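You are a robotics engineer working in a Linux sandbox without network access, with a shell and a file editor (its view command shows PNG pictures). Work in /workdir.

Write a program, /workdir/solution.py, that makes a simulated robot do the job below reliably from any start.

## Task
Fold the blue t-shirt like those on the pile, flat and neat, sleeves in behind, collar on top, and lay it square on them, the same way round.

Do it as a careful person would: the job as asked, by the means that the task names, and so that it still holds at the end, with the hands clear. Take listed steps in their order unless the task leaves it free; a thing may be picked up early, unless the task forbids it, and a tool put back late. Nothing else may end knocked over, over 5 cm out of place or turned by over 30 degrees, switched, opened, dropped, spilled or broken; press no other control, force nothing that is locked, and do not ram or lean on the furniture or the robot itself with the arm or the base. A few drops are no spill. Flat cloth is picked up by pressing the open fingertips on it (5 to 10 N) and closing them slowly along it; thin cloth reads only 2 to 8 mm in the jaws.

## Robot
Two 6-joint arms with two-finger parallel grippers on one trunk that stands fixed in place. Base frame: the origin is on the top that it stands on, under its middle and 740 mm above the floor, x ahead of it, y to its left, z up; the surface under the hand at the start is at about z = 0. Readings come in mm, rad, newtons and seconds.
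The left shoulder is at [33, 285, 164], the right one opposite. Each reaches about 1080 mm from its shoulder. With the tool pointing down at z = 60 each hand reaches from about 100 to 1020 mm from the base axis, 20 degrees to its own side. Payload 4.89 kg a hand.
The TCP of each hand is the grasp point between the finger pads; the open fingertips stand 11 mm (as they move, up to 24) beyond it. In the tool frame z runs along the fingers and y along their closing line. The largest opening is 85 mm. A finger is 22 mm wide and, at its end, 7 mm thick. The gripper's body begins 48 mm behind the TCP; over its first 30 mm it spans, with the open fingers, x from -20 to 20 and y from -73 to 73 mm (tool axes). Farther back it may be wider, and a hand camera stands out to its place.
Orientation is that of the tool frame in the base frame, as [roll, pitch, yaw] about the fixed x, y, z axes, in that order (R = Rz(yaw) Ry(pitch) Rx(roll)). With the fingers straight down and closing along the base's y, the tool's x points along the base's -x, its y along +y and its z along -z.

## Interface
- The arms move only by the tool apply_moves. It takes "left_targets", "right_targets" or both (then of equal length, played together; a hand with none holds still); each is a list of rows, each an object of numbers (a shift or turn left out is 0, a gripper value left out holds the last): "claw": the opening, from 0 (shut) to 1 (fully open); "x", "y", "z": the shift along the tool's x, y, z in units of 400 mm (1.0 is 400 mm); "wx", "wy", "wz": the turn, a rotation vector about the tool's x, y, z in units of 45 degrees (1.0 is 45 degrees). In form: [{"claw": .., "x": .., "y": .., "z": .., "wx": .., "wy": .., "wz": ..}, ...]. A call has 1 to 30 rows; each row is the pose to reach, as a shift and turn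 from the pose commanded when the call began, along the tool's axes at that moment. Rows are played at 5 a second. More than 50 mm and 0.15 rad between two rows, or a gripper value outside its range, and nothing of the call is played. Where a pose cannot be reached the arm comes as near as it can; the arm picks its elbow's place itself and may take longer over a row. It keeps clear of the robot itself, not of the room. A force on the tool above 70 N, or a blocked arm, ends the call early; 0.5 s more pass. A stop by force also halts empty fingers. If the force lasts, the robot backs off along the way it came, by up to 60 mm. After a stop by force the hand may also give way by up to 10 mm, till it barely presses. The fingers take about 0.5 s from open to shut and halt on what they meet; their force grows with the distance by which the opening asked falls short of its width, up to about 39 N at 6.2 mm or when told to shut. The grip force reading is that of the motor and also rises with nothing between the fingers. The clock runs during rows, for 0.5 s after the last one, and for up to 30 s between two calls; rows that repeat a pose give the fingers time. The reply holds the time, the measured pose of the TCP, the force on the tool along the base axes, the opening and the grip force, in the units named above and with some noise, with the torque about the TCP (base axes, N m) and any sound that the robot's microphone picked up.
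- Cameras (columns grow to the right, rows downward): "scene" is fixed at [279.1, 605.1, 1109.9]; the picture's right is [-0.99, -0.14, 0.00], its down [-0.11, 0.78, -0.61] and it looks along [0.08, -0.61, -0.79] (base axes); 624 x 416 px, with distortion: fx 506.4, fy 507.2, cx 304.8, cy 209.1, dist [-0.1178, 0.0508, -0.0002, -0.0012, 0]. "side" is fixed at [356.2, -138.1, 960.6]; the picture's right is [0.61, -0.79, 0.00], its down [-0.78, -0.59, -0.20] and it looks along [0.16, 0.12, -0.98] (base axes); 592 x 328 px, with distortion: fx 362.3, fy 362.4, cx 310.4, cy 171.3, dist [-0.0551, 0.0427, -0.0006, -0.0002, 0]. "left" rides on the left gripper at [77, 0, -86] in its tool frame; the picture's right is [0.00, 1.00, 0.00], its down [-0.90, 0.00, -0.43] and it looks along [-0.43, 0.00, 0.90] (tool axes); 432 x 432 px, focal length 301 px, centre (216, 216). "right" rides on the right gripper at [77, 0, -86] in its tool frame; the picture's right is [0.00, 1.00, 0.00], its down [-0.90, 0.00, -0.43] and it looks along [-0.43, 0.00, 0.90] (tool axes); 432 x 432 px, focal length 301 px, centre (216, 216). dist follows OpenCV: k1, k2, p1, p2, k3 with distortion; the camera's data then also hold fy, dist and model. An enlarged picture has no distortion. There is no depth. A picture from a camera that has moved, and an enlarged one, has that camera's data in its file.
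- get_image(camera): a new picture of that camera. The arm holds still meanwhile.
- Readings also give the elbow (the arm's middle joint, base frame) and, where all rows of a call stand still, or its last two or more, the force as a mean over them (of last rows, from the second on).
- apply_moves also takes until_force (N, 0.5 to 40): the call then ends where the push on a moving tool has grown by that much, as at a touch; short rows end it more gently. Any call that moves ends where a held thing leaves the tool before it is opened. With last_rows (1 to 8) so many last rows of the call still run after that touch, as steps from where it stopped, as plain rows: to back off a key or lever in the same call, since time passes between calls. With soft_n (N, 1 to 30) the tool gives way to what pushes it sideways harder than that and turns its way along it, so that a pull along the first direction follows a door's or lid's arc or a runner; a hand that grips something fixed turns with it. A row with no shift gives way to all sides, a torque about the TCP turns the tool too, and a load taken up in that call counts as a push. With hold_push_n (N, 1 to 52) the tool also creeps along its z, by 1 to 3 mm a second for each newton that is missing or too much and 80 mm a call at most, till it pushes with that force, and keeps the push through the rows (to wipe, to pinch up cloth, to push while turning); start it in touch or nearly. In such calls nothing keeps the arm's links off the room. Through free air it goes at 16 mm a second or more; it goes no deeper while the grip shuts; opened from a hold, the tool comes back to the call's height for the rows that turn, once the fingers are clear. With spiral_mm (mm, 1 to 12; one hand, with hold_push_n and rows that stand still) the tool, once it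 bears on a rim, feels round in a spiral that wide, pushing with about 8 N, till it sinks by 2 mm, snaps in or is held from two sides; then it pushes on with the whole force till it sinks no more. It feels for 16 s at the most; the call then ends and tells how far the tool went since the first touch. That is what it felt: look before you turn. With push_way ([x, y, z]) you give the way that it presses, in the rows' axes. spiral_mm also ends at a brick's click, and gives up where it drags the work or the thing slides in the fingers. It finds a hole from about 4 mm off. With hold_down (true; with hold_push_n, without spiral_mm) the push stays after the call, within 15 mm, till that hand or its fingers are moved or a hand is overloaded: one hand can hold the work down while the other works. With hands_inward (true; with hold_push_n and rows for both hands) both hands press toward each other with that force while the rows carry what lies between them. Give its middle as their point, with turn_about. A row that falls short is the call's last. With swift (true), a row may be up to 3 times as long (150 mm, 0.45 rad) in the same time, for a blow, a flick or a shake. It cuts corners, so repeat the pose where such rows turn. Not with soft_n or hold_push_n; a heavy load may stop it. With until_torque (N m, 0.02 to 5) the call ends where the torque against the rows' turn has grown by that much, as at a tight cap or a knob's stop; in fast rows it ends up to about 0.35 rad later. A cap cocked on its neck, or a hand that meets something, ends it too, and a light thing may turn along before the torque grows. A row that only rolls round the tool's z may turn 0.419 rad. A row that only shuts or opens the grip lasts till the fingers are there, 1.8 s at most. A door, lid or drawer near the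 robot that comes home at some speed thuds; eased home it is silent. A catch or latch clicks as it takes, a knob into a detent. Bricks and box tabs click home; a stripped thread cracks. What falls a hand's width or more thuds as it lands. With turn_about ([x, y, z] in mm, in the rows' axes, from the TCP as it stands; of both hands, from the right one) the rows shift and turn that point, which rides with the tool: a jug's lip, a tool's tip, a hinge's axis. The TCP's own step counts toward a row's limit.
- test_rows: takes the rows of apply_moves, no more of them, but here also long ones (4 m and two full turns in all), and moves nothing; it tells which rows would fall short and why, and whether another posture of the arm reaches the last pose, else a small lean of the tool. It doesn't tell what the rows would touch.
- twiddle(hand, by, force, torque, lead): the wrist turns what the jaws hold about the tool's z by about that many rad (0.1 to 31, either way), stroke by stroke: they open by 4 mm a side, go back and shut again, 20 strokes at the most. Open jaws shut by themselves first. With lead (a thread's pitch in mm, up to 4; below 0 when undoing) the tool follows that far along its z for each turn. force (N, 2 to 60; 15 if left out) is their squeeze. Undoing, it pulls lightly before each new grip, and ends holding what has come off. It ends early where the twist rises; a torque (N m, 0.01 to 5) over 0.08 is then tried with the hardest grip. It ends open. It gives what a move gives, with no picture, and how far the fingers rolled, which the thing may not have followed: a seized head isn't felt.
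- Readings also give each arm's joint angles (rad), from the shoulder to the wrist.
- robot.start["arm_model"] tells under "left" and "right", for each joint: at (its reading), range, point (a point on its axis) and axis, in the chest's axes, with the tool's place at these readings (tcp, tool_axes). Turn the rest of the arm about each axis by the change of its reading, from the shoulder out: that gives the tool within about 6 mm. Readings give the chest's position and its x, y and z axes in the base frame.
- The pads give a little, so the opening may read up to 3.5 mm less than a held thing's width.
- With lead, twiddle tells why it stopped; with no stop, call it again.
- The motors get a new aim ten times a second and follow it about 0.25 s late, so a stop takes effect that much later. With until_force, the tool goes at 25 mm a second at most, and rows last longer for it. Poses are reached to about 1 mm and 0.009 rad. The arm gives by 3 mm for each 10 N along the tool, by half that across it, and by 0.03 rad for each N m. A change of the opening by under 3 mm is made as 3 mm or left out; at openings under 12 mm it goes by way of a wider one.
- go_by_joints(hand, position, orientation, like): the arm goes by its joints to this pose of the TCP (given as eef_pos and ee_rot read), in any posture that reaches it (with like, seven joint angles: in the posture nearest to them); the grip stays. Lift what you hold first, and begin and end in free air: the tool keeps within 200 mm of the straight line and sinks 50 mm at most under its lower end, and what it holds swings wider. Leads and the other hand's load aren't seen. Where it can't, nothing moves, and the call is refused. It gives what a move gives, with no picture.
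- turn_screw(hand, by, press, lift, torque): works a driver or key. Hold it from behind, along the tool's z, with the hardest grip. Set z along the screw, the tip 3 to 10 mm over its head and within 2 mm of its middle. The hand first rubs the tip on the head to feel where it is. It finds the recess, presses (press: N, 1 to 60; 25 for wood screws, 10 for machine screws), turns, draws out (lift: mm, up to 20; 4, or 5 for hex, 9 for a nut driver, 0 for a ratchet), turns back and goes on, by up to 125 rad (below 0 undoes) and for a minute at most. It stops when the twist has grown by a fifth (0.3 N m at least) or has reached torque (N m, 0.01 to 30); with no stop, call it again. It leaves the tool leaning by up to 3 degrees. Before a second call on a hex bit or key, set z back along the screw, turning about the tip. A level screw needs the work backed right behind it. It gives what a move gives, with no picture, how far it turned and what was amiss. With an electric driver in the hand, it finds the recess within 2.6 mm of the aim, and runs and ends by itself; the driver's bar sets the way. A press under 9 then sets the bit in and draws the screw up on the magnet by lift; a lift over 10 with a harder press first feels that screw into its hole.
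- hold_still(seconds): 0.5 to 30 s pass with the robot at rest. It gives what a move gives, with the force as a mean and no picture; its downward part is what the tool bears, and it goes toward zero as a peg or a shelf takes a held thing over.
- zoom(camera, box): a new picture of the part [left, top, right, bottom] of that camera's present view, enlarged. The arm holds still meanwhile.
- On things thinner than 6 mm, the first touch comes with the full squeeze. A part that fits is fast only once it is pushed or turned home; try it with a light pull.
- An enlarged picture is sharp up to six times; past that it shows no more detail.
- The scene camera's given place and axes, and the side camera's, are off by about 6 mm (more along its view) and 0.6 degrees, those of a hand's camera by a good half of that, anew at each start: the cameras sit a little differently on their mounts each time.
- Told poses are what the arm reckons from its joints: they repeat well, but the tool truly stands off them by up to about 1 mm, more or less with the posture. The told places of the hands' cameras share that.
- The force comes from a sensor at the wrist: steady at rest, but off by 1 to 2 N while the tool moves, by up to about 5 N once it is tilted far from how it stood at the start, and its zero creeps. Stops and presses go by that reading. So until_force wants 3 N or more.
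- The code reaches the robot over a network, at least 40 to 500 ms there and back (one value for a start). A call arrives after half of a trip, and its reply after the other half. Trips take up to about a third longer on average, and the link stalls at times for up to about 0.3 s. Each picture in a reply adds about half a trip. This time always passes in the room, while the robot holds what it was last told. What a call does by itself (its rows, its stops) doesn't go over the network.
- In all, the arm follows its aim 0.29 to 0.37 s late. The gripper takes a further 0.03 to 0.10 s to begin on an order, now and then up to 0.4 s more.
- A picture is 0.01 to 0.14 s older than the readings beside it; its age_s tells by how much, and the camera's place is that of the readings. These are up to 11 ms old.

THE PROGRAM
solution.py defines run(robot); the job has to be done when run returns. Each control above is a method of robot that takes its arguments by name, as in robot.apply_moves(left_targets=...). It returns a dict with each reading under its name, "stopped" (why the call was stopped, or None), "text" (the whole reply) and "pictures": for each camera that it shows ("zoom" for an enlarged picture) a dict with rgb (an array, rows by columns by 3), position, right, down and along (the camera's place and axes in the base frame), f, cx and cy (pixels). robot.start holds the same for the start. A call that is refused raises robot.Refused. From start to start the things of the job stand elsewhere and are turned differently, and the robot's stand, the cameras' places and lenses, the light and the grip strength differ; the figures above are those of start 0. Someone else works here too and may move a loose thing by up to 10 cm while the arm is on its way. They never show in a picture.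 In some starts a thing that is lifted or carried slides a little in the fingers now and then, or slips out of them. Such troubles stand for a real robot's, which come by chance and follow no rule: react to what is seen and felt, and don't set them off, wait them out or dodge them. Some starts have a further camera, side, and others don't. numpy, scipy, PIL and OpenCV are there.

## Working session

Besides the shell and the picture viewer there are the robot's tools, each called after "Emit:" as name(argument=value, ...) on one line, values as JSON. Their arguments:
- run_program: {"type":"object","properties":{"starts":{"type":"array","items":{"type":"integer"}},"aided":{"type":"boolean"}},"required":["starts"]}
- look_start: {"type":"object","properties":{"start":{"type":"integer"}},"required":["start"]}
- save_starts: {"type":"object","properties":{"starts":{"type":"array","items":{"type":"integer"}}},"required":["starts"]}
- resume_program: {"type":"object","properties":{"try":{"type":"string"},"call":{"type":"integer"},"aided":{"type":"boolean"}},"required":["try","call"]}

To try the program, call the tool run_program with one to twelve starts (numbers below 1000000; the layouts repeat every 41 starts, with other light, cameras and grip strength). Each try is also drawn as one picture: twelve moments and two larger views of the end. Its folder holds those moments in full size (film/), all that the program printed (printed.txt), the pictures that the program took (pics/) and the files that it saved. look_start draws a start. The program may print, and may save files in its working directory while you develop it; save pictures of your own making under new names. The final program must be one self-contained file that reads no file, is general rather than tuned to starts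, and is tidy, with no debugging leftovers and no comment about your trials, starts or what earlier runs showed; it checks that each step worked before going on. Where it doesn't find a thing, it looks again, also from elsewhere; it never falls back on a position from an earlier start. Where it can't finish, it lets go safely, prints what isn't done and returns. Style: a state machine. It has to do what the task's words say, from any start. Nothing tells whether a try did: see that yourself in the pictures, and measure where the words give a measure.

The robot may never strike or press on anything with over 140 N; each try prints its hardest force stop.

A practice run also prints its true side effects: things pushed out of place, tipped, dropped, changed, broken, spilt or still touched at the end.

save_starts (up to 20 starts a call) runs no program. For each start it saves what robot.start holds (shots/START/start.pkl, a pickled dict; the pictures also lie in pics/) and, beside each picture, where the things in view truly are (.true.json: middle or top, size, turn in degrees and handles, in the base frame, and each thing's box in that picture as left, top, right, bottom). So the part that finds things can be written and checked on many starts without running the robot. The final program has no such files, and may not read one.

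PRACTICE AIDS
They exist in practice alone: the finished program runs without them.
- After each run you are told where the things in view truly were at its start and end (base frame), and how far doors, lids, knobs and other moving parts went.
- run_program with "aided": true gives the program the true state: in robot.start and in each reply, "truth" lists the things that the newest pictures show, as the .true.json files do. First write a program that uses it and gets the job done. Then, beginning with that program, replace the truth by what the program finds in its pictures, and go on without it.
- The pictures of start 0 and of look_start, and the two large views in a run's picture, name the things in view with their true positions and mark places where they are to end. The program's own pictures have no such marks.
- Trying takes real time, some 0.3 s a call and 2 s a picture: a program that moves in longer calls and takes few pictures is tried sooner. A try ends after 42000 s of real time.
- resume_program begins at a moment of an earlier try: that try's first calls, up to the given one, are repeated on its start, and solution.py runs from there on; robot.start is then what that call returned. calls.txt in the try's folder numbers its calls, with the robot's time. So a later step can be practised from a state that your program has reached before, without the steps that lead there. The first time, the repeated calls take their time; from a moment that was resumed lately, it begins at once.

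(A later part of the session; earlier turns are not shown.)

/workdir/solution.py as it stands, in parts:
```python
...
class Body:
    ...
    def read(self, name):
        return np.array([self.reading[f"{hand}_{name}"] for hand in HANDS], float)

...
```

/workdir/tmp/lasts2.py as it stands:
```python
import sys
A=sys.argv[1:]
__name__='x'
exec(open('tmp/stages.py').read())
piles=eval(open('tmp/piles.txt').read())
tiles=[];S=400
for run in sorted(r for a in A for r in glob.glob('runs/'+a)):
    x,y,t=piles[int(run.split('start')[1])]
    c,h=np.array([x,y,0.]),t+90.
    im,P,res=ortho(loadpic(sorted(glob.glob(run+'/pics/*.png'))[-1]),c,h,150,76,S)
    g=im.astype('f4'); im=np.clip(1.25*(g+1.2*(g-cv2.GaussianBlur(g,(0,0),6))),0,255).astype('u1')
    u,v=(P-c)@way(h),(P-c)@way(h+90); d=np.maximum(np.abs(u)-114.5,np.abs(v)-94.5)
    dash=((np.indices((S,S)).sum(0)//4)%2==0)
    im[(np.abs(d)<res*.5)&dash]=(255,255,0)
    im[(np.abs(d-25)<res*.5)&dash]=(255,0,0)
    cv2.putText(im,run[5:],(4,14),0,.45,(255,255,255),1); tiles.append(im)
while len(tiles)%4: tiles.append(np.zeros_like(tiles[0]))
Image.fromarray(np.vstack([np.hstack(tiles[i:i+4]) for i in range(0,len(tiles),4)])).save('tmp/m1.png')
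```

```bash
cd /workdir && sed -n 420,830p solution.py
```

```text
def find_wall(views):
    """The table's edge that a wall stands behind, as its normal and distance; None if there is none."""
    points = []
    for view in views:
        across, down = np.abs(view.sights[..., 0]), view.sights[..., 1]
        clear = (down < 0.55) & ((down < 0.08) | (across < 0.26))
        pale = ~view.table & (np.abs(view.blueness + 0.08) < 0.27) & clear
        pale = grown(opened(pale, 4), 3)
        points.append(view.ground(view.table & grown(~view.table, 1) & pale & clear))
    points = np.vstack(points)
    best = 40, None
    for heading in np.arange(-100., 100., 0.5):
        counts, steps = np.histogram(points @ way(heading), np.arange(350., 1300., 4.))
        counts = np.convolve(counts, np.ones(3), "same")
        if counts.max() > best[0]:
            best = counts.max(), (way(heading), steps[counts.argmax()] + 2)
    return best[1]


def print_height(views, near):
    """The height of the print near this point, from where the views' lines of sight cross."""
    normal, target = np.zeros((3, 3)), np.zeros(3)
    for view in views:
        masks = [mask for mask in view.prints() if length(view.ground(mask, near[2]).mean(0) - near) < 90]
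        if not masks:
            return None
        ray = unit(view.ground(masks[0], near[2]).mean(0) - view.position)
        across = np.eye(3) - np.outer(ray, ray)
        normal, target = normal + across, target + across @ view.position
    return np.linalg.solve(normal, target)[2]


# ---------------------------------------------------------------- planning

class Arm:
    """One arm with its elbow up, as capsules, for many poses at once."""
    # Base, shoulder, upper arm, elbow, forearm, three wrist links, knuckles, camera and two fingers,
    # and the wider berth that the arms give each other.
    RADII = np.array([60., 60, 50, 55, 40, 40, 39, 39, 16, 16, 10, 10])
    BERTHS = RADII + [16, 28, 12, 27, 26, 26, 0, 0, 0, 9, 0, 0]
    WRIST, TOOL = 100., 242.

    def __init__(self, start, hand):
        model = start["arm_model"][hand]
        self.base, shoulder, _, elbow, wrist, mid_wrist, _ = np.array(model["point"]) + start["chest position"]
        self.side = -1. if hand == "left" else 1.
        normal = unit(shoulder - self.base)
        self.offsets = [(point - self.base) @ normal for point in (shoulder, elbow, mid_wrist)]
        self.upper, self.fore = (length(np.cross(link, normal)) for link in (elbow - shoulder, wrist - elbow))
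        self.shortest = math.sqrt(self.upper ** 2 + self.fore ** 2
                                  + 2 * self.upper * self.fore * math.cos(model["range"][3][1]))
        self.twist_limit = model["range"][6][1]

    def solve(self, poses, opening=FULL_OPENING):
        """The capsules along a path of poses, and the margins to the arm's limits, the last joint's last."""
        tcp, axes = tool_frames(poses)
        x, y, z = axes[..., 0], axes[..., 1], axes[..., 2]
        out_shoulder, out_elbow, out_wrist = self.offsets
        flange = tcp - self.TOOL * z
        level = (flange - self.base)[..., :2]
        bearing = np.arctan2(level[..., 1], level[..., 0]) - self.side * np.arcsin(np.minimum(out_wrist / length(level), 1))
        normal = self.side * way(np.degrees(bearing) + 90)
        bent = np.cross(z, normal) * self.side
        ahead = unit(bent)
        mid_wrist = flange - self.WRIST * ahead
        span = mid_wrist - self.base - out_wrist * normal
        reach = length(span)
        along = (reach ** 2 + self.upper ** 2 - self.fore ** 2) / (2 * reach)
        aside = np.sqrt(np.maximum(self.upper ** 2 - along ** 2, 0))
        knee = self.base + unit(span) * along[..., None] + np.cross(unit(span), normal) * self.side * aside[..., None]
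        twist = np.unwrap(np.arctan2(dot(np.cross(ahead, x), z), -dot(ahead, x)), axis=-1)

        base = np.broadcast_to(self.base, tcp.shape)
        shoulder, elbow = base + out_shoulder * normal, knee + out_elbow * normal
        wrist = base + span + out_elbow * normal
        jaw = np.reshape(opening, (-1, 1)) * y
        knuckle = 50 * y + 0.2 * jaw
        links = [(base - 110 * UP, base + 25 * UP), (base + 38 * normal, base + 147 * normal),
                 (shoulder, knee + out_shoulder * normal), (elbow + 20 * normal, elbow + 150 * normal), (elbow, wrist),
                 (wrist, mid_wrist - 34 * normal), (mid_wrist - 28 * ahead, flange), (flange - 32 * z, tcp - 110 * z),
                 (tcp - 63 * z - knuckle, tcp - 63 * z + knuckle), (tcp + 82 * x - 100 * z, tcp - 45 * x - 123 * z)]
        links += [(tcp - 45 * z + sign * 0.8 * knuckle, tcp + 14 * z + sign * jaw / 2) for sign in (1, -1)]
        margins = [self.upper + self.fore - 8 - reach, reach - self.shortest - 40, length(level) - out_wrist - 25,
                   (length(bent) - 0.4) * 200, (self.twist_limit - 0.03 - np.abs(twist)) * 200]
        return np.stack([np.stack(link, -2) for link in links], -3), np.stack(margins, -1)


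@dataclass
class Plan:
    path: np.ndarray
    cost: float
    margin: float
    senses: np.ndarray = None


class Planner:
    """Bends wished-for paths till the arms can follow them, clear of each other and of the room."""
    MAST = np.array([[(-3., 0, 80), (-210, 0, 900)], [(-70, 0, 78), (48, 0, 78)], [(0, 0, 0), (0, 0, 20)]]), [31., 32., 45.]
    PARKED = np.array([[330., 480., 330., 0., 0., 90.], [330., -480., 330., 0., 0., 90.]])
    LEANS = ((0., 0.), (0., 35.), (-25., 0.), (25., 0.), (0., -25.))
    SLACK = 10.
    WALL_GAPS = np.array([35., 35, 35, 20, 20, 10, 10, 10, 10])

    def __init__(self, start):
        self.arms = [Arm(start, hand) for hand in HANDS]
        self.wall = None
        self.pile = None

    def height_over_things(self, points):
        """The distance of the points from the table and from the pile."""
        if self.pile is None:
            return points[..., 2]
        aside, above = self.pile.outside(points), points[..., 2] - self.pile.top
        from_pile = np.hypot(np.maximum(aside, 0), np.maximum(above, 0)) + np.minimum(np.maximum(aside, above), 0)
        return np.minimum(points[..., 2], from_pile)

    def margins(self, path, opening=FULL_OPENING, lowest=None, load=None, caution=3.):
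        """All that must stay above 0, per stance.

        lowest is the fingertips' least distance from table and pile, load the length of cloth that
        hangs from them, and caution a further gap to the robot's own parts and limits.
        """
        radii, berths, own, room, arms = Arm.RADII, Arm.BERTHS, [], [], []
        for k, arm in enumerate(self.arms):
            links, limits = arm.solve(path[..., k, :], opening)
            arms.append(links)
            own += [limits, link_gaps(links[..., 5:, :, :], radii[5:], links[..., :3, :, :], radii[:3] + 28),
                    link_gaps(links[..., 2:, :, :], radii[2:], *self.MAST)]
            room.append(self.height_over_things(links[..., 1:10, :, :]).min(-1) - radii[1:10] - 10)
            if self.wall is not None:
                room.append(self.wall[1] - (links[..., 3:, :, :] @ self.wall[0]).max(-1) - radii[3:] - self.WALL_GAPS)
        own.append(link_gaps(arms[0], berths, arms[1], berths))
        tips = path[..., :3]
        if lowest is not None:
            room.append(self.height_over_things(tips) - lowest)
        if load is not None:
            hooks = np.stack([tips[..., 0, :], tips.mean(-2), tips[..., 1, :]], -2)
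            cloth = np.stack([hooks, hooks - load * UP], -2), [25.] * 3
            room += [link_gaps(*cloth, links[..., :3, :, :], radii[:3]) for links in arms] + [link_gaps(*cloth, *self.MAST)]
        return np.concatenate([np.concatenate(own, -1) - caution] + room, -1)

    def bend(self, wished, give, sway=0., lean=(0., 0.), tied=(), **limits):
        """The path nearest to the wished one that keeps all margins.

        give is the leeway of each number of the path, sway that of both hands together: shift and turn.
        The search begins with the hands rolled and pitched by lean. In the tied rows a hand's roll is kept alike.
        """
        rows = len(wished)
        leeway = np.hstack([np.broadcast_to(give, wished.shape).reshape(rows, 12), np.broadcast_to(sway, (rows, 4))])
        free = np.flatnonzero(leeway.max(0))
        leeway = np.maximum(leeway[:, free], 1e-3)
        steps = np.diff(np.eye(rows), axis=0)
        stiffness = np.diag(leeway.ravel() ** -2.) + 8 * np.kron(steps.T @ steps, np.diag(leeway.max(0) ** -2.))
        ties = np.eye(rows)[list(tied)]
        stiffness += np.kron((ties - ties[:1]).T @ (ties - ties[:1]), np.diag(np.isin(free, (3, 9)) / 8.))

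        def bent(changes):
            full = np.zeros(changes.shape[:-1] + (16,))
            full[..., free] = changes
            path = wished + full[..., :12].reshape(full.shape[:-1] + (2, 6))
            middle = path[..., :3].mean(-2, keepdims=True)
            path[..., :3] = middle + full[..., None, 12:15] + turned(path[..., :3] - middle, full[..., 15:])
            path[..., 5] += full[..., 15:]
            return path

        def cost(changes, margins):
            return changes.ravel() @ stiffness @ changes.ravel() + (np.maximum(self.SLACK - margins, 0) ** 2).sum()

        first = np.zeros((2, 6))
        first[:, 3:5] = lean
        changes = np.append(first, np.zeros(4))[free] * (leeway > 1)
        margins = self.margins(bent(changes), **limits)
        for _ in range(25):
            lack = np.maximum(self.SLACK - margins, 0)
            if not lack.any():
                break
            slopes = (self.margins(bent(changes + 0.2 * np.eye(len(free))[:, None]), **limits) - margins) / 0.2 * (lack > 0)
            curvature = stiffness + block_diag(*np.einsum("irk,jrk->rij", slopes, slopes))
            pull = np.einsum("irk,rk->ri", slopes, lack).ravel() - stiffness @ changes.ravel()
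            trials = changes + np.linalg.solve(curvature, pull).reshape(changes.shape) * np.reshape([1, .5, .2, .05], (-1, 1, 1))
            before = cost(changes, margins)
            best = min(zip(trials, self.margins(bent(trials), **limits)), key=lambda trial: cost(*trial))
            if cost(*best) < before:
                changes, margins = best
            if cost(changes, margins) > 0.99 * before:
                break
        return Plan(bent(changes), cost(changes, margins), margins.min())

    def route(self, start, goal, opening):
        """A path through free air, direct or with one hand or both drawn back on the way."""
        goal = goal.copy()
        shares = np.linspace(0, 1, 24)
        for k, arm in enumerate(self.arms):
            ends = [np.append(goal[k, :5], start[k, 5] + wrap(goal[k, 5] - start[k, 5]) + turn) for turn in (0, -360, 360)]
            goal[k] = max(ends, key=lambda end: min(arm.solve(sample(np.array([start[k], end]), shares))[1][-1, -1], 0))
        lowest = min(45., self.height_over_things(np.array([start, goal])[..., :3]).min() - self.SLACK)
        limits = dict(opening=opening, lowest=lowest)
        allowed = np.minimum(self.margins(np.array([start]), **limits), self.margins(np.array([goal]), **limits)).clip(None, 0)
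        plans = []
        for aside in ([], [0], [1], [0, 1]):
            middle = (start + goal) / 2
            middle[:, 2] += np.minimum(0.3 * length(goal[:, :2] - start[:, :2]), np.maximum(260 - middle[:, 2], 0))
            middle[aside, :5] = self.PARKED[aside, :5]
            legs = np.abs(np.diff([start, middle, goal], axis=0))
            count = int(max(length(legs[..., :3]).max() / 45, legs[..., 3:].max() / 7, 2)) + 1
            wished = sample(np.array([start, middle, goal]), np.linspace(0, 2, 2 * count + 1))
            give = np.tile([120., 120., 80., 20., 20., 30.], (len(wished), 2, 1))
            give[[0, -1]] = 0
            plan = self.bend(wished, give, **limits)
            finer = sample(plan.path, np.linspace(0, 2 * count, 4 * count + 1))
            plans.append(replace(plan, margin=(self.margins(finer, **limits) - allowed).min()))
            if plans[-1].margin > -1:
                break
        best = max(plans, key=lambda plan: plan.margin)
        if best.margin < -self.SLACK:
            raise Setback("no free way for the arms")
        return best.path

    def viewpoint(self, point, height, present, hands=(0, 1), headings=VIEW_HEADINGS, leeway=15.):
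        """A stance with one hand's camera looking straight down from over the point, and that hand."""
        options = []
        for k, heading in itertools.product(hands, headings):
            wished, give = self.PARKED.copy(), np.tile([80., 80., 60., 20., 20., 30.], (2, 1))
            angles = np.array([CAMERA_TILT, 0., heading])
            camera = point + height * UP - 0.11 * height * way(heading + 90)
            wished[k] = np.append(camera - tool_axes(angles) @ CAMERA_FROM_TIPS, angles)
            give[k] = leeway, leeway, 15, 3, 3, 15
            plan = self.bend(wished[None], give, lowest=60.)
            effort = length(point - self.arms[k].base) / 200 + abs(wrap(heading - present[k, 5])) / 120
            options.append((plan.cost + effort, plan, k))
        _, plan, k = min(options, key=lambda option: option[0])
        if plan.margin < 0:
            raise Setback("no place to look from")
        return plan.path[0], k

    def handling(self, tracks, give, sway, tied, **limits):
        """The best way for the two hands to follow two tracks, each with its heading toward the cloth's edge."""
        choices = []
        for order, senses in itertools.product(([0, 1], [1, 0]), itertools.product((1, -1), repeat=2)):
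            wished, senses = tracks[:, order].copy(), np.array(senses)
            wished[..., 4] *= senses
            wished[..., 5] += 90 - 90 * senses
            lack = np.maximum(self.SLACK - self.margins(wished, **limits), 0)
            choices.append(((lack ** 2).sum(), wished, senses))
        choices.sort(key=lambda choice: choice[0])
        plans = []
        for lean in self.LEANS:
            plans += [replace(self.bend(wished, give, sway, np.outer(senses, lean), tied, **limits), senses=senses)
                      for _, wished, senses in choices[:4]]
            best = min(plans, key=lambda plan: (plan.margin < 0, plan.cost))
            if best.margin >= 0 and best.cost < 120:
                break
        return best


# ---------------------------------------------------------------- moving

class Body:
    """The robot, moved by paths of stances."""
    ROWS_PER_CALL = 24
    MOST_CALLS = 12
    TURN_PER_ROW = 0.125
    PINCH_PUSH = 7.
    EMPTY_BELOW = 1.2

    def __init__(self, robot):
        self.robot = robot
        self.reading = robot.start
        self.mounts = {}

    def read(self, name):
        return np.array([self.reading[f"{hand}_{name}"] for hand in HANDS], float)

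    def frames(self):
        return self.read("eef_pos"), Rotation.from_euler("xyz", self.read("ee_rot")).as_matrix()

    def stance(self):
        tcp, axes = self.frames()
        angles = Rotation.from_matrix(axes @ TOOL_DOWN.T).as_euler("xyz", degrees=True)
        return np.hstack([tcp + FINGER_REACH * axes[..., 2], angles])

    def nearest(self, path):
        """The index of the path's stance that the hands are nearest to."""
        return int(length((path - self.stance())[..., :3]).sum(1).argmin())

    def holding(self):
        return self.read("opening") > self.EMPTY_BELOW

    def look(self, camera):
        return View(self.robot.get_image(camera=camera)["pictures"][camera], self.mounts.get(camera, np.zeros(6)))

    def wait(self, seconds):
        self.reading = self.robot.hold_still(seconds=seconds)

    def rows_along(self, path, openings, step):
        """The stances and openings, a row apart, from where the hands stand through the path."""
        start = self.stance()
        start[:, 5] = path[0, :, 5] + wrap(start[:, 5] - path[0, :, 5])
        keys = np.concatenate([[start], path])
        tcp, axes = tool_frames(keys)
        shifts = length(np.diff(tcp, axis=0)).max(1)
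        turns = np.arccos(np.clip(((axes[1:] * axes[:-1]).sum((-2, -1)) - 1) / 2, -1, 1)).max(1)
        counts = np.maximum(np.ceil(np.maximum(shifts / step, turns / self.TURN_PER_ROW)), 1).astype(int)
        stances = sample(keys, np.concatenate([k + np.arange(1, n + 1) / n for k, n in enumerate(counts)]))
        return stances, np.repeat(np.broadcast_to(openings, len(path)), counts)

    def targets(self, stances, openings):
        (tcp, axes), (goal_tcp, goal_axes) = self.frames(), tool_frames(stances)
        targets = {}
        for k, hand in enumerate(HANDS):
            shifts = (goal_tcp[:, k] - tcp[k]) @ axes[k] / 400
            turns = Rotation.from_matrix(axes[k].T @ goal_axes[:, k]).as_rotvec() / (math.pi / 4)
            rows = np.column_stack([shifts, turns, np.clip(openings / FULL_OPENING, 0, 1)])
            targets[f"{hand}_targets"] = [dict(zip(("x", "y", "z", "wx", "wy", "wz", "claw"), row)) for row in rows.tolist()]
        return targets

    def reaches(self, path, openings):
        """Whether the robot itself finds no fault with the path."""
        picks = np.unique(np.linspace(0, len(path) - 1, 30).round().astype(int))
        try:
            return "fall short" not in self.robot.test_rows(**self.targets(path[picks], openings[picks]))["text"]
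        except self.robot.Refused:
            return True

    def play(self, path, openings, step=45., **options):
        """Moves through the stances, with one opening for each of them or one for all."""
        for _ in range(self.MOST_CALLS):
            path, openings = self.rows_along(path, openings, step)
            count = math.ceil(len(path) / math.ceil(len(path) / self.ROWS_PER_CALL))
            played = self.call(path[:count], openings[:count], options)
            path, openings = path[played:], openings[played:]
            if not len(path):
                return
        raise Setback("the arms do not get on")

    def call(self, stances, openings, options):
        """Plays one call, and tells how many rows ran: one that falls a little short is the last."""
        try:
            self.reading = self.robot.apply_moves(**self.targets(stances, openings), **options)
        except self.robot.Refused as refusal:
            raise Setback(f"a move was refused: {refusal}") from refusal
        if self.reading["stopped"]:
            raise Setback(f"a move was stopped: {self.reading['stopped']}")
        short = re.search(r"out of reach.*?row (\d+)", self.reading["text"])
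        played = min(int(short[1]), len(stances)) if short else len(stances)
        if length(self.read("eef_pos") - tool_frames(stances[played - 1])[0]).max() > 30:
            raise Setback("a move fell short")
        return played

    def pinch(self, grips, senses, opening, drop):
        """Presses the open fingertips on the cloth and sweeps the outer ones up to the inner ones."""
        self.play(np.array([open_jaws(raised(grips, 5 + drop), senses, opening, drop)]), opening, step=22.)
        self.play(np.array([self.stance()] * 3), opening, hold_push_n=self.PINCH_PUSH)
        pressed = grips.copy()
        pressed[:, :3] += (self.stance() - open_jaws(grips, senses, opening, drop))[:, :3]
        rows = np.arange(1, math.ceil((opening - 5) / 5.5) + 2)
        closing = np.array([open_jaws(pressed, senses, width, drop) for width in np.maximum(opening - 5.5 * rows, 5)])
        orders = np.clip(opening - 5.5 * (rows - 1.3), 0, opening)
        self.play(closing, np.where(orders < 12, 0, orders), hold_push_n=self.PINCH_PUSH)

    def release(self, opened_stance, opening, rows):
        """Opens the jaws over so many rows, on the way to a stance."""
        start, held = self.stance(), self.read("opening").mean()
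        start[:, 5] = opened_stance[:, 5] + wrap(start[:, 5] - opened_stance[:, 5])
        ticks = np.arange(1, rows + 3)
        orders = held + (opening - held) * np.clip((ticks - 1.3) / rows, 0, 1)
        self.play(sample(np.array([start, opened_stance]), np.minimum(ticks / rows, 1)), np.where(orders < 12, 0, orders))


# ---------------------------------------------------------------- the ways of the cloth

HOVER = 70.
FOLD_LEAN = 38.
SWEEP_LEAN = 8.
SWEEP = 60.
SIDE_GRIPS_U = np.array([326., 22.])
SIDE_GRIPS_V = np.array([224., 136.])
SIDE_FOLD_TAKES = np.array([22., -3.])
SHOULDER_GRIP_U = 404.
CROSS_FOLD_TAKES = 22.
ROOM_AT_HEM = 95.
GRIP_FROM_CREASE = 15.5
GRIP_FROM_END = 41.
GRIP_FROM_HEM = 25.
DEEPEST_GRIP = 64.
CAUTIONS = (3., 11., 19.)
OVERSHOOT = 25.
LET_GO_HEIGHT = 52.
LET_GO_AHEAD = 15.


@dataclass
class Handling:
    """A wished-for way of both hands: two stances that come to the cloth, those that hold it, three that leave it.

    Past the held stance of index crest, the cloth would rather fall forward than back. burden is
    what speaks against this way, besides the cost of its plan.
    """
    tracks: np.ndarray
    give: np.ndarray
    pinch_opening: float
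    pinch_drop: float
    release_opening: float
    release_rows: int
    crest: int
    burden: float = 0.
    sway: np.ndarray = 0.
    load: float = None

    def openings(self):
        return np.repeat([self.pinch_opening, 0., self.release_opening], [2, len(self.tracks) - 5, 3])
```

```bash
cd /workdir && sed -n 830,1250p solution.py
```

```text
        return np.repeat([self.pinch_opening, 0., self.release_opening], [2, len(self.tracks) - 5, 3])

    def plan(self, planner, caution=CAUTIONS[0]):
        """A hand that lays the cloth down with another roll than it took it with would crease it."""
        return planner.handling(self.tracks, self.give, self.sway, (2, 1, -6, -5, -4, -3),
                                opening=self.openings(), load=self.load, caution=caution)


def poses_at(points, heading, pitch=0.):
    points, heading, pitch = np.broadcast_arrays(points, np.asarray(heading)[..., None], np.asarray(pitch)[..., None])
    return np.concatenate([points, 0 * pitch[..., :1], pitch[..., :1], heading[..., :1]], -1)


def with_approach(held, opening, drop, let_go, drawn_off):
    """Puts the stances that come to the cloth before a held path, and those that leave the cloth after it."""
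    down = open_jaws(held[0], np.ones(2), opening, drop)
    return np.concatenate([[raised(down, HOVER), down], held, [let_go, drawn_off, raised(drawn_off, HOVER)]])


def fold_over(grips, ends, heading, pile, pull, pinch_roll):
    """Takes the cloth at the grips and lays it over to the ends; heading points to the edge that is taken.

    The whole shirt is first drawn that way by pull. As the jaws open they come upright, and the
    outer fingers sweep the curled edge out flat, stopping short of the pile. pinch_roll is the
    leeway of the hands' roll as they pinch.
    """
    opening = 34.
    span = length(ends - grips)[:, None]
    pulling, turning = math.ceil(pull / 15), int(span.max() / 25) + 8
    angles = np.append(np.zeros(pulling), np.linspace(0, math.pi, turning))[:, None, None]
    pulled = np.minimum(15. * np.arange(len(angles)), pull)[:, None, None]
    starts = grips + pulled * way(heading) + np.minimum(3 + pulled, 10) * UP
    points = starts + (ends + pulled * way(heading) - starts) * (1 - np.cos(angles)) / 2 + 0.375 * span * np.sin(angles) * UP
    held = poses_at(points, heading, -FOLD_LEAN * angles[..., 0] / math.pi)
    let_go = spread(poses_at(points[-1] + 4 * UP + 6 * way(heading), heading, -SWEEP_LEAN), [-1, -1], opening)
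    sweep = SWEEP
    while sweep > 0 and pile.outside(let_go[:, :3] - sweep * way(heading)).min() < opening / 2 + 45:
        sweep -= 5
    tracks = with_approach(held, opening, 0., let_go, let_go - np.append(sweep * way(heading), [0, 0, 0]))
    give = np.tile([0., 0., 0., 9., 6., 4.], (len(tracks), 2, 1))
    give[:3, :, 4] = 0
    give[1:3, :, 3] = pinch_roll
    give[-3:-1, :, 4] = 2
    give[-1, :, :3] = 15
    return Handling(tracks, give, opening, 0., opening, 5, pulling + turning // 2, 0.5 * pull)


def side_fold(shirt, side, pile, deeper=0., pull=0.):
    """Folds one side in, by its cuff and its hem, to the pile's width."""
    grip_v = SIDE_GRIPS_V - deeper
    grips = shirt.at(SIDE_GRIPS_U, side * grip_v)
    ends = shirt.at(SIDE_GRIPS_U, side * (pile.box()[3] - grip_v + SIDE_FOLD_TAKES))
    ends += np.outer([14. + 6 * len(shirt.creases), 12.], UP)
    return fold_over(grips, ends, shirt.heading + 90 * side, pile, pull, 2.)


def cross_folds(shirt, pile, deeper):
    """Ways to fold the shoulders onto the hem, to the pile's length, with ever more room made at the hem."""
    grip_u = SHOULDER_GRIP_U - deeper
    end_u = 2 * (COLLAR_U - pile.box()[2]) - grip_u - CROSS_FOLD_TAKES
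    half = np.mean([shirt.half_width(side, grip_u) for side in (1, -1)]) - GRIP_FROM_CREASE
    grips, ends = (np.array([shirt.at(u, (shirt.half_width(1, u) - shirt.half_width(-1, u)) / 2 + side * half)
                             for side in (1, -1)]) for u in (grip_u, end_u))
    room = pile.outside(np.array([shirt.at(0, v) for v in (-half, 0, half)])).min()
    pull = np.clip(ROOM_AT_HEM - room, 0, ROOM_AT_HEM)
    pulls = [pull if pull > 10 else 0.] + [more for more in (60., 120.) if more > pull + 20]
    return [fold_over(grips, ends + 22 * UP, heading_of(grips[0] - ends[0]), pile, pull, 5.) for pull in pulls]


def stacking(packet, edge, depth, pile):
    """Takes the folded shirt by its collar end, hangs it over the pile and lays it down, folded end first.

    The jaws gather the cloth from the edge to that depth. They open a little above the pile, moving
    ahead, so that the gathered cloth has room to spring out flat.
    """
    pinch_opening, drop, release_opening = depth + 5, 6., 60.
    middle, heading, size, width = packet.box()
    pile_middle, pile_heading, _, _ = pile.box()
    ahead, goal_ahead = way(heading), way(pile_heading)
    inner = (edge - middle) @ ahead - depth
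    hang = inner + size / 2
    grips = middle + inner * ahead + np.outer([1, -1], way(heading + 90)) * (width / 2 - GRIP_FROM_CREASE)

    start = grips.mean(0)
    arc = np.radians(np.linspace(0, 90, 8))[:, None]
    lift = start - 60 * ahead * (1 - np.cos(arc)) + (3 + hang * np.sin(arc)) * UP
    foot = pile_middle - (size / 2 - 3) * goal_ahead
    high = (pile.top + hang + 35) * UP
    turn = wrap(pile_heading - heading)
    stops = np.array([lift[-1], lift[-1] * (1, 1, 0) + high, pile_middle + high, foot - OVERSHOOT * goal_ahead + high])
    count = int(max(length(stops[2] - stops[1]) / 40, abs(turn) / 7, 2)) + 1
    ticks = np.concatenate([[1 / 3, 2 / 3], np.linspace(1, 2, count + 1), [2 + 1 / 3, 2 + 2 / 3, 3]])
    arc = np.radians(np.linspace(0, 64, 9))[:, None]
    lay = (foot + goal_ahead * ((hang + OVERSHOOT) * (0.25 * (1 - np.cos(arc)) + 0.75 * np.sin(arc)) - OVERSHOOT)
           + (pile.top + 14 + (hang - 19) * (0.75 * np.cos(arc) + 0.25 * (1 - np.sin(arc)))) * UP)
    lay = np.vstack([lay, foot + (hang - 14) * goal_ahead + (pile.top + LET_GO_HEIGHT) * UP])

    centres = np.vstack([lift, sample(stops, ticks), lay])
    turns = turn * np.concatenate([np.zeros(len(lift)), np.clip(ticks - 1, 0, 1), np.ones(len(lay))])
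    pitches = np.full(len(centres), jaw_lean(0, drop))
    pitches[-len(lay):] = np.linspace(pitches[0], 0, len(lay))
    points = centres[:, None] + turned(grips - start, turns[:, None])
    held = poses_at(points, (heading + turns)[:, None], pitches[:, None])
    let_go = held[-1] + np.append(LET_GO_AHEAD * goal_ahead, [0, 0, 0])
    tracks = with_approach(held, pinch_opening, drop, let_go, raised(let_go, 25.))

    give = np.tile([0., 0., 0., 9., 14., 4.], (len(tracks), 2, 1))
    give[:3, :, 4] = 0
    give[1:3, :, 3] = 5
    give[-6:-2, :, 4] = 4
    sway = np.zeros((len(tracks), 4))
    sway[2 + len(lift):-3 - len(lay)] = 50, 50, 8, 15
    sway[-4 - len(lay):-5] = 5, 5, 0, 1
    return Handling(tracks, give, pinch_opening, drop, release_opening, 1, len(held) - len(lay), sway=sway, load=hang)


# ---------------------------------------------------------------- the job

class State(Enum):
    SURVEY = auto()
    CALIBRATE = auto()
    MEASURE_PILE = auto()
    INSPECT = auto()
    FOLD_SIDE = auto()
    FOLD_ACROSS = auto()
    STACK = auto()
    VERIFY = auto()
    RECOVER = auto()
    DONE = auto()


class Job:
    LOOKOUTS = [((400., 250.), (400., -250.)), ((300., 420.), (260., -160.)), ((300., 120.), (300., -520.))]
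    MOST_SETBACKS = 6
    MOST_HANDLINGS = 10
    ALL_LAYERS = 3.7
    DEEPER_PER_MISS = 8.
    SWING_TIME = 2.5

    def __init__(self, robot):
        self.body = Body(robot)
        self.planner = Planner(robot.start)
        self.fixed_cameras = [name for name in robot.start["pictures"] if name not in HANDS]
        self.planner.wall = find_wall([View(robot.start["pictures"][hand]) for hand in HANDS])
        self.shirt = self.pile = self.edges = self.chart = self.doubted = None
        self.setbacks = self.handlings = self.misses = 0
        self.next_look = State.INSPECT
        self.undone = "the shirt and the pile have not been found"

    def run(self, state=State.SURVEY):
        steps = {State.SURVEY: self.survey, State.CALIBRATE: self.calibrate, State.MEASURE_PILE: self.measure_pile,
                 State.INSPECT: self.inspect, State.FOLD_SIDE: self.fold_side, State.FOLD_ACROSS: self.fold_across,
                 State.STACK: self.stack, State.VERIFY: self.verify, State.RECOVER: self.recover}
        while state is not State.DONE:
            try:
                state = steps[state]()
            except Setback as setback:
                print(f"{state.name}: {setback}")
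                self.setbacks = max(self.setbacks, self.MOST_SETBACKS * isinstance(setback, DeadEnd)) + 1
                state = State.RECOVER if self.setbacks <= self.MOST_SETBACKS + 1 else State.DONE
        print(f"Not done: {self.undone}." if self.undone else "The shirt lies folded on the pile.")

    # states

    def survey(self):
        """Finds the pile and the shirt roughly, from more places if need be."""
        views = []
        for spots in self.LOOKOUTS:
            wished = np.array([[(*spot, 420., CAMERA_TILT, 0., 90.) for spot in spots]])
            self.travel(self.planner.bend(wished, np.array([60., 60., 30., 8., 8., 30.])).path[0])
            views += [self.body.look(camera) for camera in (*HANDS, *self.fixed_cameras)]
            chart = Chart(views, 55.)
            pile = chart.search(shirt_folded(*PACKET, top=60.))[1]
            if chart.shows(pile):
                chart = Chart(views, ignore=pile)
                shirt = max(self.candidates(chart), key=lambda found: found[0])[1]
                if chart.shows(shirt):
                    self.shirt, self.pile = shirt, pile
                    return State.MEASURE_PILE if self.body.mounts or self.handlings or self.setbacks > 1 else State.CALIBRATE
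        raise Setback("the shirt or the pile is not in sight")

    def calibrate(self):
        """Learns how the hands' cameras sit, from two views of the flat shirt with each."""
        views = []
        for k, arm in enumerate(self.planner.arms):
            point = self.shirt.middle() + 80 * way(heading_of(arm.base - self.shirt.middle()))
            headings = VIEW_HEADINGS
            for height in (480., 330.):
                stance, _ = self.planner.viewpoint(point, height, self.body.stance(), [k], headings, 50.)
                views.append((k, self.look_from(stance, k)))
                headings = [heading for heading in VIEW_HEADINGS if abs(wrap(heading - stance[k, 5])) > 70]
        mounts = fit_mounts(self.shirt, views)
        if mounts is None:
            raise Setback("the views of the shirt disagree")
        self.body.mounts = dict(zip(HANDS, mounts))
        return State.MEASURE_PILE

    def measure_pile(self):
        """Takes the pile's height from two views, then its outline."""
        middle = self.pile.middle()
        stance, k = self.planner.viewpoint(middle, 400., self.body.stance())
        aside = stance.copy()
        aside[k, :3] += 110 * min((way(stance[k, 5] + turn) for turn in (0, 180)), key=lambda v: length(middle + v - (400, 0, 0)))
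        aside = self.planner.bend(aside[None], np.array([30., 30., 15., 2., 2., 2.])).path[0]
        views = [self.look_from(goal, k) for goal in (aside, stance)]
        top = print_height(views, self.pile.at(PRINT_U, 0) + self.pile.top * UP)
        if top is None or not 10 < top < 200:
            self.pile = None
            raise Setback("the pile is not where it was seen")
        self.pile = replace(self.pile, top=top)
        self.locate_pile(views[-1])
        return State.INSPECT

    def inspect(self):
        """Looks at the shirt from above, and chooses the next step by the folds that it has."""
        height = 380. if ACROSS in self.shirt.creases else 520.
        for _ in range(3):
            expected = self.shirt.middle()
            view = self.look_down(expected, height)
            chart = Chart([view], ignore=self.pile)
            shirt = max(self.candidates(chart), key=lambda found: found[0])[1]
            if not chart.shows(shirt):
                self.pile = None
                raise Setback("the shirt is not where it was seen")
            self.shirt = fit_shirt(shirt, outline_points(shirt, [view], self.pile))
            if length(self.shirt.middle() - expected) < 60:
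                break
        self.chart, self.edges = chart, outline_points(self.shirt, [view], self.pile)
        self.undone = "the shirt is not folded"
        if ACROSS not in self.shirt.creases:
            return State.FOLD_ACROSS if len(self.shirt.creases) == 2 else State.FOLD_SIDE
        if np.percentile(np.abs(self.shirt.outside(self.edges)), 90) > 6 and not chart.shows_print(self.shirt):
            raise DeadEnd("the shirt is crumpled")
        self.undone = "the folded shirt is not on the pile"
        return State.STACK

    def fold_side(self):
        """Folds one side and its sleeve in. The first such fold may draw the shirt to where the second is easier."""
        sides = sorted({1, -1} - set(self.shirt.creases), key=lambda side: -length(self.shirt.at(200, 100 * side)))
        first, handlings = len(sides) == 2, []
        for pull, side in itertools.product((0., 35., 70., 105.) if first else (0.,), sides):
            drawn = replace(self.shirt, origin=self.shirt.at(0, side * pull))
            if pull and self.pile.outside(drawn.at(*OUTLINE.T)).min() < 15:
                continue
            handlings.append(side_fold(self.shirt, side, self.pile, self.deeper() + self.turned_in(side), pull))
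            if first:
                handlings[-1].burden += side_fold(drawn, -side, self.pile).plan(self.planner).cost + 5 * sides.index(side)
        self.handle(handlings)
        return State.INSPECT

    def fold_across(self):
        """Folds the shoulders over onto the hem, which brings the collar on top."""
        handling = self.handle(cross_folds(self.shirt, self.pile, self.deeper()))
        if handling:
            laid = handling.tracks[-4, :, :3].mean(0) * (1, 1, 0)
            self.shirt = replace(shirt_folded(*PACKET), heading=self.shirt.heading + 180,
                                 origin=laid + (SHOULDER_U - 10) * way(self.shirt.heading))
        return State.INSPECT

    def stack(self):
        """Looks at the pile once more, and lays the folded shirt on it, held by its shoulders and its hem."""
        self.locate_pile(self.look_down(self.pile.middle(), 400.))
        u, v = self.shirt.local(self.edges)
        grip_v = self.shirt.box()[3] / 2 - GRIP_FROM_CREASE
        ends = [u[(np.abs(v - side * grip_v) < 15) & (np.abs(u - SHOULDER_U) < 45)] for side in (1, -1)]
        edge = np.mean([np.percentile(end, 80) if len(end) else COLLAR_U - 10 for end in ends])
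        depth = max(GRIP_FROM_END, edge - self.shirt.hidden_hem() + GRIP_FROM_HEM) + self.deeper()
        handling = stacking(self.shirt, self.shirt.at(edge, 0), min(depth, DEEPEST_GRIP), self.pile)
        self.handle([handling], self.ALL_LAYERS if self.misses < 2 else Body.EMPTY_BELOW, State.VERIFY)
        return self.next_look

    def verify(self):
        """Checks that the outline is neat and keeps to the pile's edges, and that the print lies where the pile's did."""
        self.undone = "the shirt on the pile has not been checked"
        self.planner.pile = replace(self.pile, top=self.pile.top + 50)
        view = self.look_down(self.pile.middle(), 420.)
        stack = replace(self.pile, top=self.pile.top + 28)
        middle, heading, size, _ = stack.box()
        halves = size / 2, (stack.half_width(1, SHOULDER_U) + stack.half_width(-1, SHOULDER_U)) / 2
        edges = outline_points(stack, [view])
        if len(edges) < 100:
            raise Setback("the pile is not in sight")
        neat = np.percentile(np.abs(fit_shirt(stack, edges).outside(edges)), 98) < 13
        square = np.percentile((np.abs(turned(edges - middle, -heading)[:, :2]) - halves).max(1), 99) < 22
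        prints = [view.ground(mask, stack.top).mean(0) - stack.at(PRINT_U, 0) for mask in view.prints()]
        right_way = any(length(off[:2]) < 32 for off in prints)
        self.undone = None if neat and square and right_way else "the shirt does not lie neat and square on the pile"
        return State.DONE

    def recover(self):
        """Lets go, backs off upward, and starts again from what is seen."""
        stance = self.body.stance()
        self.body.play(np.array([stance] * 3), 50.)
        self.body.play(np.array([raised(stance, max(150 - stance[:, 2].min(), 0))]), 50.)
        if self.setbacks > self.MOST_SETBACKS:
            return State.DONE
        return State.SURVEY if self.pile is None or self.planner.pile is None else self.next_look

    # looking

    def candidates(self, chart):
        """The best match of each stage of folding; once the shirt is known, about the way round that it lay."""
        if self.shirt is None:
            return [chart.search(shirt_folded())]
        found = []
        for stage in STAGES:
            heading = self.shirt.heading + 180 * ((ACROSS in stage) != (ACROSS in self.shirt.creases))
            found.append(chart.search(shirt_folded(*stage), heading + np.arange(-36, 37, 3)))
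        return found

    def locate_pile(self, view):
        chart = Chart([view], self.pile.edge_height(), ignore=self.shirt)
        pile = chart.search(shirt_folded(*PACKET, top=self.pile.top), self.pile.heading + np.arange(-45, 46, 3))[1]
        if not chart.shows(pile):
            self.pile = None
            raise Setback("the pile is not where it was seen")
        self.pile = self.planner.pile = fit_shirt(pile, outline_points(pile, [view], within=25.))

    def look_from(self, stance, k):
        self.travel(stance)
        self.body.wait(0.5)
        return self.body.look(HANDS[k])

    def look_down(self, point, height):
        return self.look_from(*self.planner.viewpoint(point, height, self.body.stance()))

    def turned_in(self, side):
        """How far the cuff and the hem of this side lie inside the flat outline, if they clearly do."""
        probes = self.shirt.at(SIDE_GRIPS_U, side * (SIDE_GRIPS_V + 15))
        bare = np.array([self.chart.bare_stretch(probe, way(self.shirt.heading - 90 * side)) for probe in probes])
        return np.where(bare > 0, bare + 15, 0.)

    def shirt_has_moved(self):
        """Compares what the hands see from close by with the last inspection, unless that has settled such a doubt."""
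        if self.doubted is not None and length(self.doubted.middle() - self.shirt.middle()) < 8:
            return False
        chart = Chart([self.body.look(hand).past_fingers() for hand in HANDS], ignore=self.pile)
        moved = chart.differs_from(self.chart, self.body.stance()) > 1500
        self.doubted = self.shirt if moved else None
        return moved

    # moving

    def travel(self, goal, opening=FULL_OPENING):
        self.body.play(self.planner.route(self.body.stance(), goal, opening)[1:], opening, step=48.)

    def deeper(self):
        """How much farther in from its edge the cloth is taken, after pinches that missed."""
        return self.DEEPER_PER_MISS * min(self.misses, 3)

    def easiest(self, handlings, caution):
        """The handling that comes easiest to the arms, and its plan; None if they can do none."""
        best, least = None, math.inf
        for handling in sorted(handlings, key=lambda handling: handling.burden):
            if handling.burden < least:
                plan = handling.plan(self.planner, caution)
                if plan.margin > -10 and plan.cost + handling.burden < least:
                    best, least = (handling, plan), plan.cost + handling.burden
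        return best

    def approach(self, handlings):
        """Chooses a handling and goes to its first stance; plans more cautiously if the robot objects."""
        chosen = None
        for caution in CAUTIONS:
            found = self.easiest(handlings, caution)
            if found is None:
                break
            handling, plan = chosen = found
            self.travel(plan.path[0], handling.pinch_opening)
            if self.body.reaches(plan.path[1:], handling.openings()[1:]):
                break
        if chosen is None:
            raise DeadEnd("the arms cannot reach")
        return chosen

    def handle(self, handlings, least_grip=Body.EMPTY_BELOW, next_look=State.INSPECT):
        """Pinches the cloth, moves it and lets go. Returns the handling used, or None if the shirt had moved."""
        self.handlings += 1
        if self.handlings > self.MOST_HANDLINGS:
            raise DeadEnd("the cloth does not follow")
        handling, plan = self.approach(handlings)
        if self.shirt_has_moved():
            return None
        self.doubted = None
        held, leave = plan.path[2:-3], plan.path[-3:]
        self.body.pinch(held[0], plan.senses, handling.pinch_opening, handling.pinch_drop)
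        try:
            if self.body.read("opening").min() < least_grip:
                raise Setback("a hand has caught too little cloth")
            self.carry(held, handling)
        except Setback:
            self.misses += 1
            self.body.play(held[self.body.nearest(held)::-1], 0.)
            self.body.release(raised(plan.path[1], 6.), handling.pinch_opening, handling.release_rows)
            raise
        self.misses, self.next_look = 0, next_look
        self.body.release(leave[0], handling.release_opening, handling.release_rows)
        self.body.play(leave[1:2], handling.release_opening, step=14.)
        self.body.play(leave[2:], handling.release_opening)
        return handling

    def carry(self, held, handling):
        """Follows the held path. Cloth that slips from a hand past the crest is still laid down ahead."""
        stops = [1, 3] + [handling.crest] * bool(handling.load) + [len(held) - 2, len(held)]
        try:
            for first, end in zip(stops, stops[1:]):
                if first == handling.crest:
                    self.body.wait(self.SWING_TIME)
                if not self.body.holding().all():
                    raise Setback("the cloth has slipped from a hand")
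                self.body.play(held[first:end], 0.)
        except Setback:
            reached = self.body.nearest(held)
            if reached < handling.crest or self.body.holding().all():
                raise
            self.body.play(held[reached:], 0.)


def run(robot):
    Job(robot).run()
```

```bash
cd /workdir && export OMP_NUM_THREADS=1 && python3 - <<'EOF'
p=eval(open('tmp/piles.txt').read())
p.update({451:(324,-409,-92),454:(400,-419,-120),456:(344,-485,-77),460:(379,-385,-108),464:(332,-403,-78),466:(424,-415,-71),469:(352,-437,-116),472:(401,-435,-63),478:(296,-427,-90),479:(538,-312,-21),485:(351,-429,-77),517:(-91,-213,-151)})
open('tmp/piles.txt','w').write(repr(p))
EOF
python3 tmp/lasts2.py '042*'; cat runs/042_start517/printed.txt; ls runs/042_start517/pics | tail -8; cmp solution.py runs/042_start517/solution.py && echo same
```

```text
Not done: the shirt does not lie neat and square on the pile.
099_right.json
099_right.png
104_left.json
104_left.png
105_right.json
105_right.png
123_right.json
123_right.png
same
```

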